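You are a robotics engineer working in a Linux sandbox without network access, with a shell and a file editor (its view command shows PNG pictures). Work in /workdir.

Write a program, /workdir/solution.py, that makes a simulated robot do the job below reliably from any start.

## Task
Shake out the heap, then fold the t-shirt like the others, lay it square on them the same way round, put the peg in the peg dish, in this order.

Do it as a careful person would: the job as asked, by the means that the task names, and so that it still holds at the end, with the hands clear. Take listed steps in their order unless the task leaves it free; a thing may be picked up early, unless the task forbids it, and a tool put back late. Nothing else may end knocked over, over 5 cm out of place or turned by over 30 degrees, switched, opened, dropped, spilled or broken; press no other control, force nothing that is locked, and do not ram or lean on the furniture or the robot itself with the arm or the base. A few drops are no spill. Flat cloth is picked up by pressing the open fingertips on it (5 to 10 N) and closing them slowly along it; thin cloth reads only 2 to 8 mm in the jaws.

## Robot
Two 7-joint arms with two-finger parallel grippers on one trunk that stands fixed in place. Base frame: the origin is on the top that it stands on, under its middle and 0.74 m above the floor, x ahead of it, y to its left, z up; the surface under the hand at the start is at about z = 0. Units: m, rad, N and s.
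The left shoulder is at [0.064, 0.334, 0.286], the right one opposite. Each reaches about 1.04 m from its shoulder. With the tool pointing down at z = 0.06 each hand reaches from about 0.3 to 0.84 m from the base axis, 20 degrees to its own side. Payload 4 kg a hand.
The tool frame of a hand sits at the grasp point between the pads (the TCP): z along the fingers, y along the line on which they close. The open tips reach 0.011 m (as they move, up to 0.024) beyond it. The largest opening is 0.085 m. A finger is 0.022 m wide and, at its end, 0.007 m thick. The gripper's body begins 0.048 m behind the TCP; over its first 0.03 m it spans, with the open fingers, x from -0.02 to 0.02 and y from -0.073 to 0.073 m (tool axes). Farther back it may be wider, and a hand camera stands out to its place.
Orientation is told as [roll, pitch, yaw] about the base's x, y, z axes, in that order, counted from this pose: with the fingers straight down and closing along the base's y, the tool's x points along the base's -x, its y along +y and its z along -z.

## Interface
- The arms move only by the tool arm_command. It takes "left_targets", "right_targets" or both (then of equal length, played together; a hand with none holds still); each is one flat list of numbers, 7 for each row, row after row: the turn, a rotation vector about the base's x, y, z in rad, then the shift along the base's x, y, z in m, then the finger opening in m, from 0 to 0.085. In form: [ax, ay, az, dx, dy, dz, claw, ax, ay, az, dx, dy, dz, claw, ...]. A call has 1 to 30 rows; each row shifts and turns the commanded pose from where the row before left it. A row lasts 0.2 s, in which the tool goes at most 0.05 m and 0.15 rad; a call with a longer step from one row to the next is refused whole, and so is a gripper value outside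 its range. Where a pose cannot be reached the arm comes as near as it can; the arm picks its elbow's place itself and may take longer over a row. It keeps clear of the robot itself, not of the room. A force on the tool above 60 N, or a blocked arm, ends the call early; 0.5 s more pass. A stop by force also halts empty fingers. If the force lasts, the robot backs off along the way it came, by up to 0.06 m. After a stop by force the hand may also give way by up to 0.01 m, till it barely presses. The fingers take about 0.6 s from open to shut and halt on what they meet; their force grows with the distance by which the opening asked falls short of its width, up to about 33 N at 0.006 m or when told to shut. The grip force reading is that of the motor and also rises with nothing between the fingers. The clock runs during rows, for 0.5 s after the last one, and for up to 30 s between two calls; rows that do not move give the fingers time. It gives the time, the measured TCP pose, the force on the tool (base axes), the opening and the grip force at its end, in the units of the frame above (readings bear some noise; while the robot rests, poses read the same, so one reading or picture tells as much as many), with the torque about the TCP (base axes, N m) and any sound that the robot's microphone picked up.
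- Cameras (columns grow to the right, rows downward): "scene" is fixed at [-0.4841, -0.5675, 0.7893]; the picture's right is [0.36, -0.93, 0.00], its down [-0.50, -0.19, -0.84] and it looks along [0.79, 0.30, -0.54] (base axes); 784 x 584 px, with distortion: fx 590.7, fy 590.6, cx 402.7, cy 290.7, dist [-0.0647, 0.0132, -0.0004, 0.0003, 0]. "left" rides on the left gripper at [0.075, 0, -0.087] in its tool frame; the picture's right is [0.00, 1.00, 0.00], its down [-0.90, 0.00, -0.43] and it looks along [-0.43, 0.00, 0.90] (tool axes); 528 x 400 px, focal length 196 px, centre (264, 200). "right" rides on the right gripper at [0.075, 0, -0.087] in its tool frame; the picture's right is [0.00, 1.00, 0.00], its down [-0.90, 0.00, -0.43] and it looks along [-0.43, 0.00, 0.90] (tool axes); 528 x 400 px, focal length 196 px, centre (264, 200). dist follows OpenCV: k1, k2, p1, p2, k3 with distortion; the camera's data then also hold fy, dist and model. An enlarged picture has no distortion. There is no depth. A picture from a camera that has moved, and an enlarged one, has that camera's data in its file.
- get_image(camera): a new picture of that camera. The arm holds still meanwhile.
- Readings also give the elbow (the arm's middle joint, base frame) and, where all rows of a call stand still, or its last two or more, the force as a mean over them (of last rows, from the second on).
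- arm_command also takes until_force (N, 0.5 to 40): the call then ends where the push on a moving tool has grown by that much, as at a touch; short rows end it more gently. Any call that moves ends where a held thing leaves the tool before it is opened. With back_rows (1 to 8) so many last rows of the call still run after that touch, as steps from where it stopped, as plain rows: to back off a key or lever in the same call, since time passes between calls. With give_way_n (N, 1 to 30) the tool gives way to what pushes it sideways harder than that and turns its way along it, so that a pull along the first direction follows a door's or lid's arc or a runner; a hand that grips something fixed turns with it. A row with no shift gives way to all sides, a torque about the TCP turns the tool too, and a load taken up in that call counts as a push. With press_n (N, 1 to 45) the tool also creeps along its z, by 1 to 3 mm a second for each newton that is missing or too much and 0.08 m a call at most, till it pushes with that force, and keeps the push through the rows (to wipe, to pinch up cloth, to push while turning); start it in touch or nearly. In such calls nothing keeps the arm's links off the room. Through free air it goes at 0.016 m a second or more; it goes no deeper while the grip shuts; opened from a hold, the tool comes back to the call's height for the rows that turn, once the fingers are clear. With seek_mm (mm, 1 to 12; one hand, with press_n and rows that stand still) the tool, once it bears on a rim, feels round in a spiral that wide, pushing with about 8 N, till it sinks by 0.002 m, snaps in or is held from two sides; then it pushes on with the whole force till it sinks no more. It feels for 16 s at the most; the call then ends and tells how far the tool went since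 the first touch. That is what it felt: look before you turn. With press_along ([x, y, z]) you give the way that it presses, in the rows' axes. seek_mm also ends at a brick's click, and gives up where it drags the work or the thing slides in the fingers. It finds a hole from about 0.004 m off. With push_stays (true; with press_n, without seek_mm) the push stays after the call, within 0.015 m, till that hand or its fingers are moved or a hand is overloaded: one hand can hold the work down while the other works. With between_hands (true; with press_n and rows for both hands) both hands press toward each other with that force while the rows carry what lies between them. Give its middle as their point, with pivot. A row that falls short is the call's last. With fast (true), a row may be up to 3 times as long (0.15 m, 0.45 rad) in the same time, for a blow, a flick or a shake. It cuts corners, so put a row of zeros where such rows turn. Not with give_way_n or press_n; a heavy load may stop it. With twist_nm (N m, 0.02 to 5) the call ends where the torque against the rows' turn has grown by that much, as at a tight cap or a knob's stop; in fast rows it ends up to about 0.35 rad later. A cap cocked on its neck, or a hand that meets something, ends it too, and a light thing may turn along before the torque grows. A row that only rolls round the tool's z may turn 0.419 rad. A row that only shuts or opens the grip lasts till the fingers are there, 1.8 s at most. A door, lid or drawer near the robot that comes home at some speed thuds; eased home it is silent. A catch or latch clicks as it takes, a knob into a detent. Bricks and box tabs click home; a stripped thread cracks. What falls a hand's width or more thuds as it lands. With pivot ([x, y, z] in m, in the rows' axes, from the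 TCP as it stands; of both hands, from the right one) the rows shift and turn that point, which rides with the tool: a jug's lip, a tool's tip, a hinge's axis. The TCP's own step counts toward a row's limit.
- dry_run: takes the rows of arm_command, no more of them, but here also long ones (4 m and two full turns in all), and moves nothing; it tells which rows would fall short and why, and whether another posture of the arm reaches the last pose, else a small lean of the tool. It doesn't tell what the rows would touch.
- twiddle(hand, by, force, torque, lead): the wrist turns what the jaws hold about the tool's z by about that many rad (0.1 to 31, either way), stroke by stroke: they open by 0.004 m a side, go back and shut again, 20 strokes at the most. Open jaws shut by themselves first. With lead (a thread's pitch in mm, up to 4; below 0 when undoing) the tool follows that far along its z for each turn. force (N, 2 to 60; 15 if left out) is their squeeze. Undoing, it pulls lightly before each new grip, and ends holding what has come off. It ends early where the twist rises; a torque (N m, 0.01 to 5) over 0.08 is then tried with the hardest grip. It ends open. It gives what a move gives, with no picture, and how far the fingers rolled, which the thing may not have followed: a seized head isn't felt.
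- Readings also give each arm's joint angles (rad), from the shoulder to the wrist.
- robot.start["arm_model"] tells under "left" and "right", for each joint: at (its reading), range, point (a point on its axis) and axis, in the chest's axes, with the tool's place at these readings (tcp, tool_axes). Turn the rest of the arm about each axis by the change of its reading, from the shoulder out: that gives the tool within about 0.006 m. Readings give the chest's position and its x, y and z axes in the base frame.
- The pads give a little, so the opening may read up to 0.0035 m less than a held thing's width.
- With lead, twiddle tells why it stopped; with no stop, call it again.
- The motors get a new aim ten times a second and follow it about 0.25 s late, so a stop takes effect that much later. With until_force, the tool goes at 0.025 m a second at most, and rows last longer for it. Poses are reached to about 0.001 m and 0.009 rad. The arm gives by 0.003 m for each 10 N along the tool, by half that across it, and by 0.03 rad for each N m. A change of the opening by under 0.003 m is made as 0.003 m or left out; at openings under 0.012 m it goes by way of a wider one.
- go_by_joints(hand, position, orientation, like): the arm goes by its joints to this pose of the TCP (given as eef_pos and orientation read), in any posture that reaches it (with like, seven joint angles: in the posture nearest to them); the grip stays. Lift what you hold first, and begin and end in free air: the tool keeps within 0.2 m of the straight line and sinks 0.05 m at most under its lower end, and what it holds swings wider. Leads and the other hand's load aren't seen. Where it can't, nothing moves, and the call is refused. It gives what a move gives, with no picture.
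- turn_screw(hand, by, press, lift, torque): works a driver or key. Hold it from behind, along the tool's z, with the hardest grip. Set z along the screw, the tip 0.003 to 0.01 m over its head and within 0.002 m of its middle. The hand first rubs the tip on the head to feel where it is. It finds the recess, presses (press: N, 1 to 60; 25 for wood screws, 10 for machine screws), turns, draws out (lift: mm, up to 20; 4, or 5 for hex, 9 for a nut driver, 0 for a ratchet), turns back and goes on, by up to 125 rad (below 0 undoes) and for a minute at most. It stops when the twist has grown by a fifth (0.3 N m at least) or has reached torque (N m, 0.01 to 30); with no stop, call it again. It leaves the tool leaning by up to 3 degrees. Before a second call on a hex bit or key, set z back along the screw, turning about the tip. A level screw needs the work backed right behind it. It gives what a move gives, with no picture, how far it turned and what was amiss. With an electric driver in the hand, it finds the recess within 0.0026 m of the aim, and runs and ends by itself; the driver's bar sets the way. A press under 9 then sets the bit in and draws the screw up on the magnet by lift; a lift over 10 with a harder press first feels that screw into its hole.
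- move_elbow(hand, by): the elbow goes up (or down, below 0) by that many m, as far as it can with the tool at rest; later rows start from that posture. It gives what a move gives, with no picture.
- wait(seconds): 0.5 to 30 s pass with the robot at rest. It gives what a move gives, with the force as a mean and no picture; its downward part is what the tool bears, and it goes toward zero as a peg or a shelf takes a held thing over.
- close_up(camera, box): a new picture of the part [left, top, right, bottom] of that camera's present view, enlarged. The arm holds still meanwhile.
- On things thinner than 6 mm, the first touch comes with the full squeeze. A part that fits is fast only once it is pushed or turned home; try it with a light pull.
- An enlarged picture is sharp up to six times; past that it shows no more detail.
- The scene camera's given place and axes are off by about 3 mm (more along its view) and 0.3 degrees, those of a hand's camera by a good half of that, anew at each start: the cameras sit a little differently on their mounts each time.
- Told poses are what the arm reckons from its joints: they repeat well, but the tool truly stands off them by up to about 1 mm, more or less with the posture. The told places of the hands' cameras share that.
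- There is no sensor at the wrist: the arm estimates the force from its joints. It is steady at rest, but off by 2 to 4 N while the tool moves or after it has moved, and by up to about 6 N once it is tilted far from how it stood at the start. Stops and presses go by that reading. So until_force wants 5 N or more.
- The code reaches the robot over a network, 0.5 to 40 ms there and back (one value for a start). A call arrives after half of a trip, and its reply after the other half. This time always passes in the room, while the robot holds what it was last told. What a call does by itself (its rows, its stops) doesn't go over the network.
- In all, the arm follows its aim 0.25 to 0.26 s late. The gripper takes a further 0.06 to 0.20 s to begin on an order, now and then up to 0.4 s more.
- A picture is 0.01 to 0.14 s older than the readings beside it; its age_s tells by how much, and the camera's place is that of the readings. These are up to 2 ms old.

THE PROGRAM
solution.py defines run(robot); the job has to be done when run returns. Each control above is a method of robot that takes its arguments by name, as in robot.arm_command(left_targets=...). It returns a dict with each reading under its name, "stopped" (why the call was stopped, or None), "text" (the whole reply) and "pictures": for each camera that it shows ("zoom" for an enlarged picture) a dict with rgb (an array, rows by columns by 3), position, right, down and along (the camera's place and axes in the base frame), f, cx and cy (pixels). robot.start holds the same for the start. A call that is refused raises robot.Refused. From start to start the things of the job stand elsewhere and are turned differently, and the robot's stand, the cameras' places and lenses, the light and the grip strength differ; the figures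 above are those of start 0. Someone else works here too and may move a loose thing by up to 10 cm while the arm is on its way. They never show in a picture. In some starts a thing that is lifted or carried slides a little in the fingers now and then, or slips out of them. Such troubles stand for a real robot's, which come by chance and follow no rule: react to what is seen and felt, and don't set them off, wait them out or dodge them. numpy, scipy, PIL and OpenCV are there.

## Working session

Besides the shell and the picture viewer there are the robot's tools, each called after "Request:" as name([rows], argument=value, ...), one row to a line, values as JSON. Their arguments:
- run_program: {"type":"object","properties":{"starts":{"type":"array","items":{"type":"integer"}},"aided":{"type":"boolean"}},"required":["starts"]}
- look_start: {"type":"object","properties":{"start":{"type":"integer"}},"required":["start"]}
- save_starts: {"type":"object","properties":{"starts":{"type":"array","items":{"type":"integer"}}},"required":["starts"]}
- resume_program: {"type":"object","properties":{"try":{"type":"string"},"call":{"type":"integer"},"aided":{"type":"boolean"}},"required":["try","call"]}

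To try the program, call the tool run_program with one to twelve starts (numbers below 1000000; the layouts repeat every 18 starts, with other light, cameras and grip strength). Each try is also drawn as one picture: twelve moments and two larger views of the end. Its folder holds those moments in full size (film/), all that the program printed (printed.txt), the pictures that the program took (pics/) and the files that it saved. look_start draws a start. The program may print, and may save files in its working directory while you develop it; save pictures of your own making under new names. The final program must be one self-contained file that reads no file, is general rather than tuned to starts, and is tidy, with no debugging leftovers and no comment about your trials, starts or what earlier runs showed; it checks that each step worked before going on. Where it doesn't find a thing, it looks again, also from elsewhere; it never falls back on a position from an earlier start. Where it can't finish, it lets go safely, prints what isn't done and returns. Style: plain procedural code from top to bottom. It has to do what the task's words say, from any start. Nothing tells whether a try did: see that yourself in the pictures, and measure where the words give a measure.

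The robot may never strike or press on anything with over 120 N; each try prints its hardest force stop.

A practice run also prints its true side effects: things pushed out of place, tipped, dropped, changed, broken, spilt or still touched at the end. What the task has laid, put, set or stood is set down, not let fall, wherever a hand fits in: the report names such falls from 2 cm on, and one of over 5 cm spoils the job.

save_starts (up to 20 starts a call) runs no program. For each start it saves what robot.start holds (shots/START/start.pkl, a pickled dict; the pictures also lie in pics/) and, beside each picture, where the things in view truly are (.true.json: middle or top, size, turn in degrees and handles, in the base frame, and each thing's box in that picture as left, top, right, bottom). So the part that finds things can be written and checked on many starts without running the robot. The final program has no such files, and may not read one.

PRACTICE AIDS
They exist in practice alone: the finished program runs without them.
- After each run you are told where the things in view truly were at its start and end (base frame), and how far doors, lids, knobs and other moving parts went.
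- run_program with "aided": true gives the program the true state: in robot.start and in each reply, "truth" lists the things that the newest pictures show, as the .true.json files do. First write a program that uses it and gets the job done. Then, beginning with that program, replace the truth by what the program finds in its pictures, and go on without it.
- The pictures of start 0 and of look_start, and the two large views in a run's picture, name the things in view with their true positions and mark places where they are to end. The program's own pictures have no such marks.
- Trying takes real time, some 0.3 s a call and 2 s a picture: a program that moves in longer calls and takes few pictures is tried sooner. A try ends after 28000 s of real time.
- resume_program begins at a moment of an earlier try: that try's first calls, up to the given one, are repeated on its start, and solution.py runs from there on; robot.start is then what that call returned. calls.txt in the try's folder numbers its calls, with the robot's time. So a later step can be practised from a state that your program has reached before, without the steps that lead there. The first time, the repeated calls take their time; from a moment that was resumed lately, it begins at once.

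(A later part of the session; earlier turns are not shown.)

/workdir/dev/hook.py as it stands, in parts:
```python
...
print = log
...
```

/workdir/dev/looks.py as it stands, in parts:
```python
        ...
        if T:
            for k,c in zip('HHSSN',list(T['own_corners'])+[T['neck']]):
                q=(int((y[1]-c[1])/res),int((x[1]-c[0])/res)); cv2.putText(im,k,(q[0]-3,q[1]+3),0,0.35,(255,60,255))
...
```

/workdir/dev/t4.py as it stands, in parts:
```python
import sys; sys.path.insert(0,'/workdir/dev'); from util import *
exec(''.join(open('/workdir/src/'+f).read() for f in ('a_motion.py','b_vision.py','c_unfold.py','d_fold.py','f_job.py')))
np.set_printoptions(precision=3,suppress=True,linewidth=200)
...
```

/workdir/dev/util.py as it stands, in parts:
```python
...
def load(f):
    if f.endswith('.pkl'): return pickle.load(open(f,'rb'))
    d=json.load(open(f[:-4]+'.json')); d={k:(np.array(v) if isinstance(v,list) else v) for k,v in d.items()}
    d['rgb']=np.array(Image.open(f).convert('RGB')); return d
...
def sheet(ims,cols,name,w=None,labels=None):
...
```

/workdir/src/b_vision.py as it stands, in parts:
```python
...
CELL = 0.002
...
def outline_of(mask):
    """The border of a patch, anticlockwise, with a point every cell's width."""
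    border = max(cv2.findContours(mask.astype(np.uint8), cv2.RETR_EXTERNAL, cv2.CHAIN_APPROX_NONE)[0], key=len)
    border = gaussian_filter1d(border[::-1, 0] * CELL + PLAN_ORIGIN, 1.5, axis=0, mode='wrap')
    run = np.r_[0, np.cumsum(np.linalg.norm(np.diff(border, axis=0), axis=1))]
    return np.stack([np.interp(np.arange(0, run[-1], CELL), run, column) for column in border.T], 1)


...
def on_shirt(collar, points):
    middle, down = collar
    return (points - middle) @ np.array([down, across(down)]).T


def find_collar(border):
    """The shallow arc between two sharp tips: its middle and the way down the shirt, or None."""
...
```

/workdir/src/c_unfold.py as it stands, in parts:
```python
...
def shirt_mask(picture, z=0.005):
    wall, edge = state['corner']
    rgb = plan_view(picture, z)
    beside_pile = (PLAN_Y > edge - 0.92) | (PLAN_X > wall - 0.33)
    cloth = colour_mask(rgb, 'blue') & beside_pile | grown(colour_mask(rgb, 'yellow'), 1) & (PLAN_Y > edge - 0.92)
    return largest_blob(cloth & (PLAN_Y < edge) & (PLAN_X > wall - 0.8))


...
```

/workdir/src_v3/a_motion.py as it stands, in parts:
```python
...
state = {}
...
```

```bash
cd /workdir; ls runs/*/p*look*z.pkl | wc -l; ls runs/*/p*look*z.pkl | cut -d/ -f2 | uniq -c | tr '\n' ' '; cat dev/mock.py dev/m3.py
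```

```text
140
      2 009_start10       2 009_start12       2 009_start3       2 009_start6       5 010_start20       8 010_start23       7 010_start25       6 010_start27       2 011_start23       5 012_start23       1 014_start23       1 018_start23       1 020_start23       1 021_start23       1 022_start23       8 026_start36       7 026_start38      12 026_start39       7 026_start40       7 026_start43       6 026_start44       6 026_start45       6 026_start46       9 026_start47       6 026_start48       8 026_start49      12 026_start50 import sys; sys.path.insert(0,'/workdir/dev')
import kin, numpy as np, pickle, time
from scipy.spatial.transform import Rotation as Rot
class Mock:
    Refused=RuntimeError
    def __init__(s,n,G):
        s.start=pickle.load(open(f'/workdir/shots/{n}/start.pkl','rb')); s.G=G; s.t=0
        s.q={h:np.array(s.start[h+'_joint angles']) for h in ('left','right')}; s.g={h:0.085 for h in s.q}; s.worst=9
    def reply(s):
        r=dict(t=s.t,stopped=None,text='')
        for h in s.q:
            t,R,_,_=kin.fk(h,s.q[h]); r[h+'_eef_pos']=t; r[h+'_orientation']=Rot.from_matrix(R@kin.R0).as_euler('xyz'); r[h+'_joint angles']=s.q[h].copy()
            r[h+'_grip_width']=max(s.g[h],0.003); r[h+'_wrist_force']=[0,0,0]; r[h+'_finger_force']=0
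        return r
    def arm_command(s,left_targets=None,right_targets=None,fast=False,**kw):
        rows={h:np.reshape(v,(-1,7)) for h,v in (('left',left_targets),('right',right_targets)) if v}
        P={h:list(kin.fk(h,s.q[h])[:2]) for h in rows}; info={h:dict(err=0,room=9,j6=9,lim=9) for h in rows}; arm=9; t0=s.t
        for h in rows:
            assert len(rows[h])<=30
            assert np.linalg.norm(rows[h][:,:3],axis=1).max()<=(0.45 if fast else 0.15) and np.linalg.norm(rows[h][:,3:6],axis=1).max()<=(0.15 if fast else 0.05),rows[h]
        for i in range(len(next(iter(rows.values())))):
            dt=0.2
            for h in rows:
                r=rows[h][i]; q0=s.q[h]; s.g[h]=r[6]
                for k in range(3):
                    P[h]=[P[h][0]+r[3:6]/3,Rot.from_rotvec(r[:3]/3).as_matrix()@P[h][1]]; s.q[h],e=kin.ik(h,*P[h],s.q[h],20)
                    I=info[h]; I['err']=max(I['err'],e); I['j6']=min(I['j6'],s.q[h][5]); I['lim']=min(I['lim'],(s.G['JOINT_LIMITS']-abs(s.q[h])).min())
                    I['room']=min(I['room'],s.G['room_clearance'](s.G['arm_spheres'](h,s.q[h][None],np.array([r[6]])))[0,:-1].min())
                dt=max(dt,abs(s.q[h]-q0).max()/1.2)
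            a,b=kin.chain('left',s.q['left']),kin.chain('right',s.q['right'])
            arm=min(arm,min(kin.segd(a[i],a[i+1],b[j],b[j+1]) for i in range(5) for j in range(5)))
            s.t+=dt
        s.t+=0.5
        r=s.reply()
        bad=arm<0.125 or any(I['err']>0.003 or I['room']<0.012 or I['j6']<0.1 for I in info.values())
        r[('BAD ' if bad else 'ok ')+f'dt={s.t-t0:.1f} arm={arm:.3f}']={h:{k:round(float(v),3) for k,v in I.items()} for h,I in info.items()}
        return r
    def go_by_joints(s,hand,position,orientation,like):
        T=Rot.from_euler('xyz',orientation).as_matrix()@kin.R0; q,e=kin.ik(hand,np.array(position),T,like); d=abs(q-s.q[hand]).max(); s.t+=d/1.0+0.5; s.q[hand]=q
        r=s.reply(); r[f'ok swing {d:.2f} e={e:.3f}']=''; return r
    def get_image(s,camera): return dict(s.reply(),pictures={camera:{}})
    def close_up(s,camera,box): return dict(s.reply(),pictures={'zoom':{}})
import sys,os; sys.path.insert(0,'/workdir/dev'); from mock import *
os.makedirs('/tmp/mock',exist_ok=True); os.chdir('/tmp/mock'); os.system('rm -f *')
src=''.join(open('/workdir/'+f).read() for f in ('src/a_motion.py','src/b_vision.py','src/c_unfold.py','src/d_fold.py','src/f_job.py','dev/hook.py'))
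src=src.replace("raise Setback(f'the {hand} arm has no clear way')","c=room_clearance(bodies[hand]); i=np.unravel_index(c.argmin(),c.shape); log('BAD noway',hand,c.min(),i,c.shape,bodies[hand][i])")
src=src.replace("    counts = np.maximum(longest(slice(0, 3)) / (0.2","""    if len(sys.argv)>2 and re.search(sys.argv[2],where()):
        for hand in wishes:
            q=follow(hand,np.concatenate([np.linspace(knots[hand][i],knots[hand][i+1],9)[1:] for i in range(len(samples))])[None])[0][7::8]
            for k,qq in zip(knots[hand][1:],q): log('KNOT',hand[0],k[:6].round(2),qq.round(2))
    counts = np.maximum(longest(slice(0, 3)) / (0.2""")
exec(src)
n=START=int(sys.argv[1])
def attempt(f,*a):
    try: return f(*a)
    except Setback as e: log('BAD setback',e); let_go(*HANDS)
def main(robot):
    global C
    begin(robot); overview()
    A=np.array; wall,edge=state['corner']
    C=A([min(wall-0.08,0.61)+0.02-0.14,shelf_edge()+0.05]); ax=(C,A([0,-1.0]))
    attempt(fold_sides,on_table(ax,[0.06,-0.155]),on_table(ax,[0.665,-0.155])); overview()
    ax=(A([min(wall-0.085,0.6)-0.16,shelf_edge()+0.04]),ax[1])
    border=on_table(ax,[[a,b] for a in np.arange(0,0.7,0.01) for b in (-0.135,0.135)])
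    attempt(fold_in_half,ax,0.68,border); overview()
    attempt(lift_folded,(ax[0]-[0,0.28],ax[1]))
    pile=(A([wall-0.385,edge-1.085+(0.02 if n in(5,) else 0)]),A([-1.0,0]))
    attempt(lay_on_pile,pile); view_tray()
    attempt(drag_on_pile,on_table(pile,[0.27,0]),A([-0.075,0])); view_tray()
    attempt(drag_on_pile,on_table(pile,[0.18,-0.12]),A([0,0.02])); view_tray(); view_tray(0.26)
run(Mock(n,globals()))
```

```bash
cd /workdir; cat > dev/ev.py <<'EOF'
import sys; sys.path.insert(0,'/workdir/dev'); from util import *
exec(''.join(open('/workdir/src/'+f).read() for f in ('a_motion.py','b_vision.py','c_unfold.py','d_fold.py','f_job.py')))
np.set_printoptions(precision=3,suppress=True,linewidth=200)
def dataset(pat='*'):
    out=[];last=None
    for f in sorted(glob.glob(f'/workdir/runs/{pat}/p*look_rightz.pkl')):
        p=load(f); T=p.get('truth'); state['corner']=p['corner']; m=shirt_mask(p)
        if m.sum()*CELL**2<0.06: continue
        if last is not None and (m^last).sum()<0.04*m.sum(): continue
        last=m; p['name']=f.split('/')[-2].replace('_start','/')+'#'+f.split('/p')[-1][:3]; p['mask']=m; out.append(p)
    return out
def tile(p,marks=(),res=0.0034,lines=()):
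    w,e=p['corner']; x=(w-0.66,w); y=(e-1.02,e)
    im=top(p,0.005,x,y,res,grid=False)[:int(0.66/res),:int(1.016/res)].copy(); T=p.get('truth')
    q=lambda c:(int((y[1]-c[1])/res),int((x[1]-c[0])/res))
    if T:
        for k,c in zip('HHSSN',list(T['own_corners'])+[T['neck']]): cv2.putText(im,k,(q(c)[0]-3,q(c)[1]+3),0,0.35,(255,60,255))
    for c,col in marks: cv2.circle(im,q(c),3,col,-1)
    for l,col in lines: cv2.polylines(im,[np.array([q(c) for c in l])],False,col)
    cv2.putText(im,p['name'],(2,im.shape[0]-5),0,0.45,(255,255,0)); return im
EOF
cat > dev/e7.py <<'EOF'
exec(open('/workdir/dev/ev.py').read())
D=dataset(); print(len(D)); miss=[];hit=[]
for p in D:
    b=outline_of(p['mask']); c=find_collar(b); T=p.get('truth')
    if c: 
        hit.append(tile(p,[(c[0],(0,255,0))],0.0045,[([c[0],c[0]+0.3*c[1]],(0,255,0))]))
        if T: print(p['name'],on_shirt(c,np.array(T['neck'][:2])),c[1],end=' | ')
    else: miss.append(tile(p,res=0.0045))
sheet(miss,7,'/workdir/v/a.png'); sheet(hit,7,'/workdir/v/b.png'); print(len(hit),len(miss))
EOF
python dev/e7.py
```

```text
99
009/10#021 [0.018 0.001] [0.665 0.747] | 009/12#021 [0.016 0.   ] [0.729 0.684] | 009/12#029 [ 0.019 -0.   ] [0.962 0.271] | 009/3#021 [0.012 0.002] [0.735 0.678] | 009/3#029 [ 0.018 -0.002] [0.955 0.296] | 010/20#032 [0.02  0.003] [ 0.015 -1.   ] | 010/23#032 [0.017 0.004] [-0.028 -1.   ] | 010/23#040 [0.017 0.004] [ 0.043 -0.999] | 010/23#048 [ 0.015 -0.001] [ 0.013 -1.   ] | 010/23#056 [0.018 0.003] [ 0.137 -0.991] | 010/23#064 [0.016 0.002] [ 0.066 -0.998] | 010/23#072 [ 0.016 -0.002] [-0.016 -1.   ] | 010/25#032 [0.014 0.   ] [ 0.004 -1.   ] | 010/25#040 [ 0.019 -0.002] [ 0.045 -0.999] | 010/25#048 [0.019 0.002] [-0.055 -0.998] | 010/25#056 [ 0.019 -0.002] [ 0.081 -0.997] | 010/25#064 [ 0.018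 -0.008] [ 0.096 -0.995] | 010/27#024 [ 0.004 -0.006] [ 0.859 -0.511] | 010/27#037 [ 0.005 -0.009] [ 0.855 -0.518] | 010/27#045 [ 0.    -0.009] [ 0.966 -0.259] | 011/23#051 [ 0.016 -0.001] [ 0.015 -1.   ] | 011/23#062 [0.013 0.   ] [-0.997  0.073] | 012/23#075 [ 0.016 -0.002] [-0.016 -1.   ] | 012/23#086 [ 0.016 -0.002] [-0.012 -1.   ] | 012/23#103 [ 0.017 -0.004] [ 0.011 -1.   ] | 014/23#104 [ 0.017 -0.004] [-0.002 -1.   ] | 018/23#099 [ 0.016 -0.003] [-0.025 -1.   ] | 020/23#062 [ 0.016 -0.001] [-0.012 -1.   ] | 021/23#058 [ 0.018 -0.001] [-0. -1.] | 022/23#058 [ 0.016 -0.002] [ 0.03 -1.  ] | 026/36#053 [0.03  0.003] [ 0.85  -0.526] | 026/36#066 [ 0.016 -0.002] [ 0.678 -0.735] | 026/36#074 [0.015 0.001] [ 0.932 -0.363] | 026/36#087 [0.011 0.   ] [ 0.655 -0.756] | 026/38#024 [ 0.033 -0.003] [ 0.736 -0.677] | 026/38#058 [ 0.012 -0.008] [ 0.865 -0.501] | 026/38#079 [ 0.021 -0.004] [ 0.786 -0.619] | 026/39#024 [ 0.014 -0.   ] [0.771 0.637] | 026/40#024 [0.023 0.004] [ 0.675 -0.738] | 026/43#024 [0.024 0.007] [ 0.689 -0.725] | 026/43#052 [0.022 0.006] [ 0.645 -0.764] | 026/43#060 [0.023 0.003] [ 0.84  -0.542] | 026/43#073 [ 0.013 -0.504] [-0.976 -0.219] | 026/44#037 [ 0.005 -0.01 ] [ 0.857 -0.515] | 026/44#045 [ 0.011 -0.007] [ 0.92  -0.391] | 026/44#077 [ 0.015 -0.   ] [ 0.732 -0.682] | 026/45#026 [0.014 0.   ] [0.77  0.639] | 026/45#040 [0.014 0.006] [0.723 0.69 ] | 026/45#082 [0.017 0.002] [0.68  0.733] | 026/46#024 [0.012 0.009] [0.783 0.621] | 026/47#024 [0.015 0.002] [ 0.589 -0.808] | 026/47#032 [ 0.017 -0.   ] [ 0.015 -1.   ] | 026/47#045 [ 0.018 -0.001] [ 0.639 -0.77 ] | 026/48#026 [ 0.015 -0.001] [0.608 0.794] | 026/48#039 [0.012 0.001] [0.77  0.638] | 026/48#076 [ 0.016 -0.002] [ 0.795 -0.607] | 026/49#037 [ 0.016 -0.005] [ 0.819 -0.574] | 026/49#045 [ 0.006 -0.009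] [ 0.945 -0.328] | 026/50#026 [ 0.012 -0.003] [0.772 0.635] | 59 40
```

View /workdir/v/a.png

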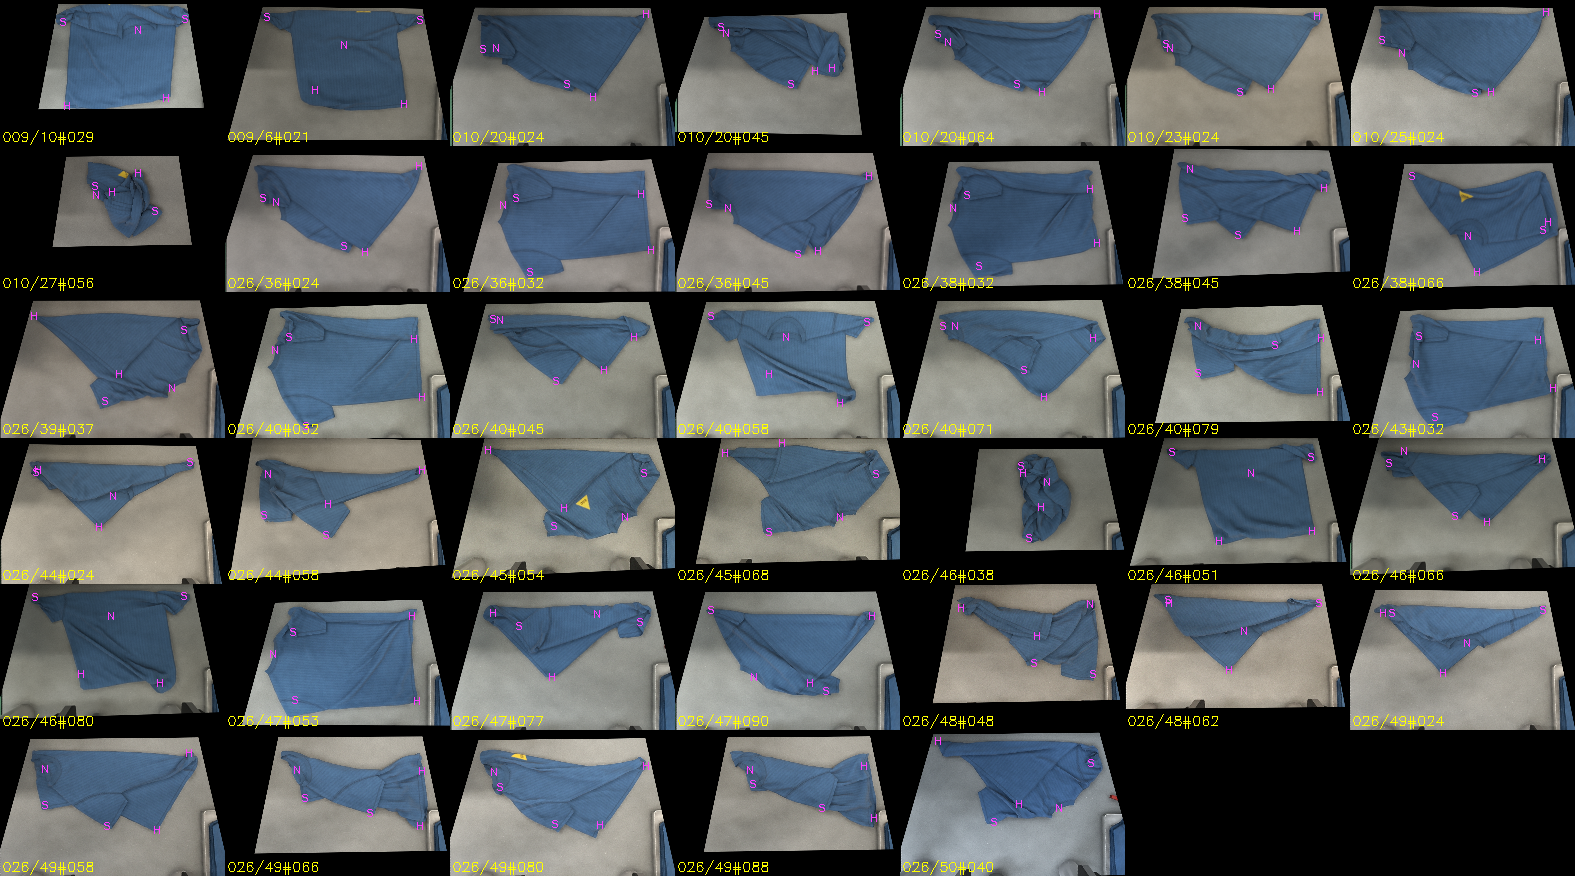

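View /workdir/v/b.png

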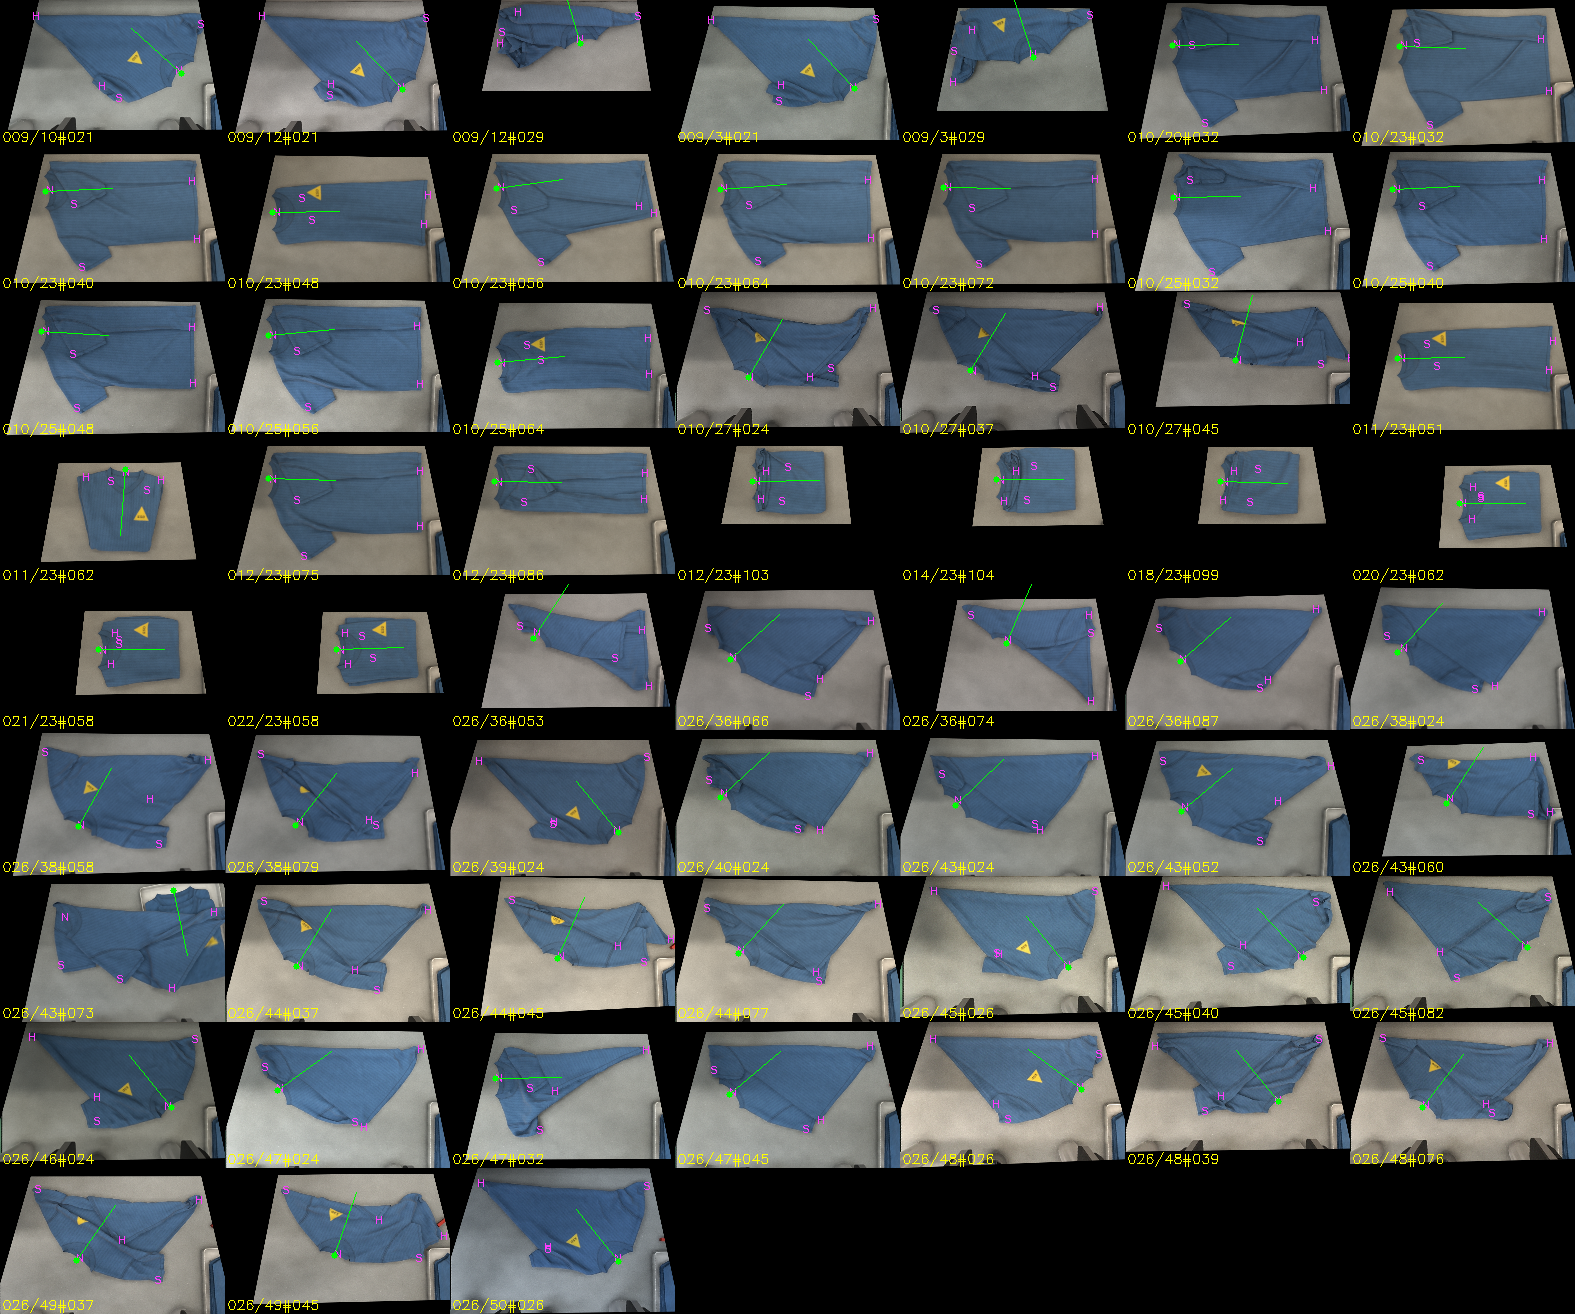

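```bash
cd /workdir; cat > dev/e8.py <<'EOF'
exec(open('/workdir/dev/ev.py').read())
D={p['name']:p for p in dataset()}; ims=[]
for n in '010/20#024 010/23#024 010/25#024 026/36#024 026/38#024 026/40#024 026/43#024 026/47#024 026/36#045 026/47#045 026/47#090 026/44#077 026/36#032 026/38#032 026/43#032 026/47#053'.split():
    p=D[n]; N=p['truth']['neck']; im=top(p,0.005,(N[0]-0.26,N[0]+0.12),(N[1]-0.3,N[1]+0.12),0.0011,grid=False)
    g=im[...,2].astype(float); im=np.clip((im.astype(float)-np.median(im[p0:=slice(100,200),200:300],axis=(0,1)))*2.5+[70,100,140],0,255).astype('u1')
    cv2.circle(im,(int(0.12/0.0011),int(0.12/0.0011)),3,(255,0,255),-1); cv2.putText(im,n,(2,14),0,0.5,(255,0,0)); ims.append(im)
sheet(ims,4,'/workdir/v/a.png')
EOF
sed -i 's/im\[p0:=slice(100,200),200:300\]/im[100:200,200:300]/' dev/e8.py; python dev/e8.py
```

```text
(no output)
```

View /workdir/v/a.png

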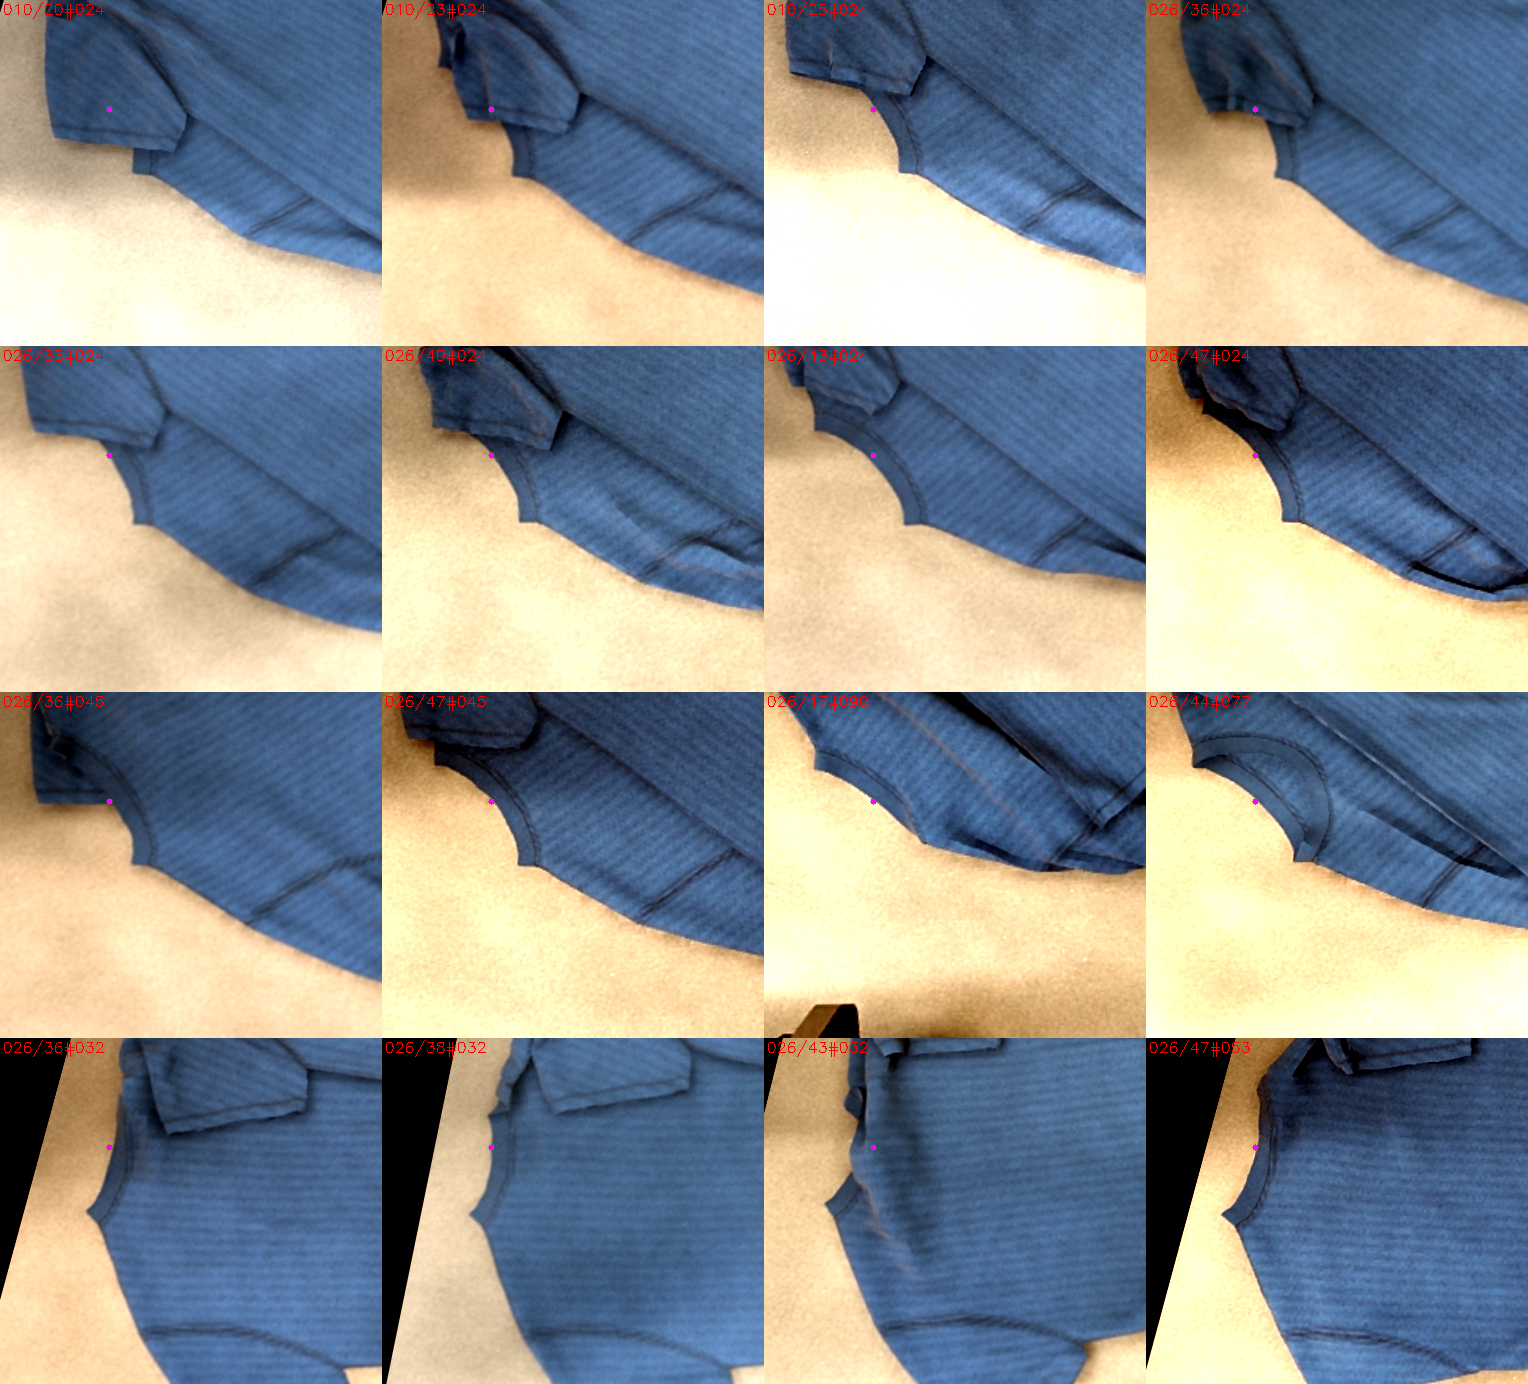

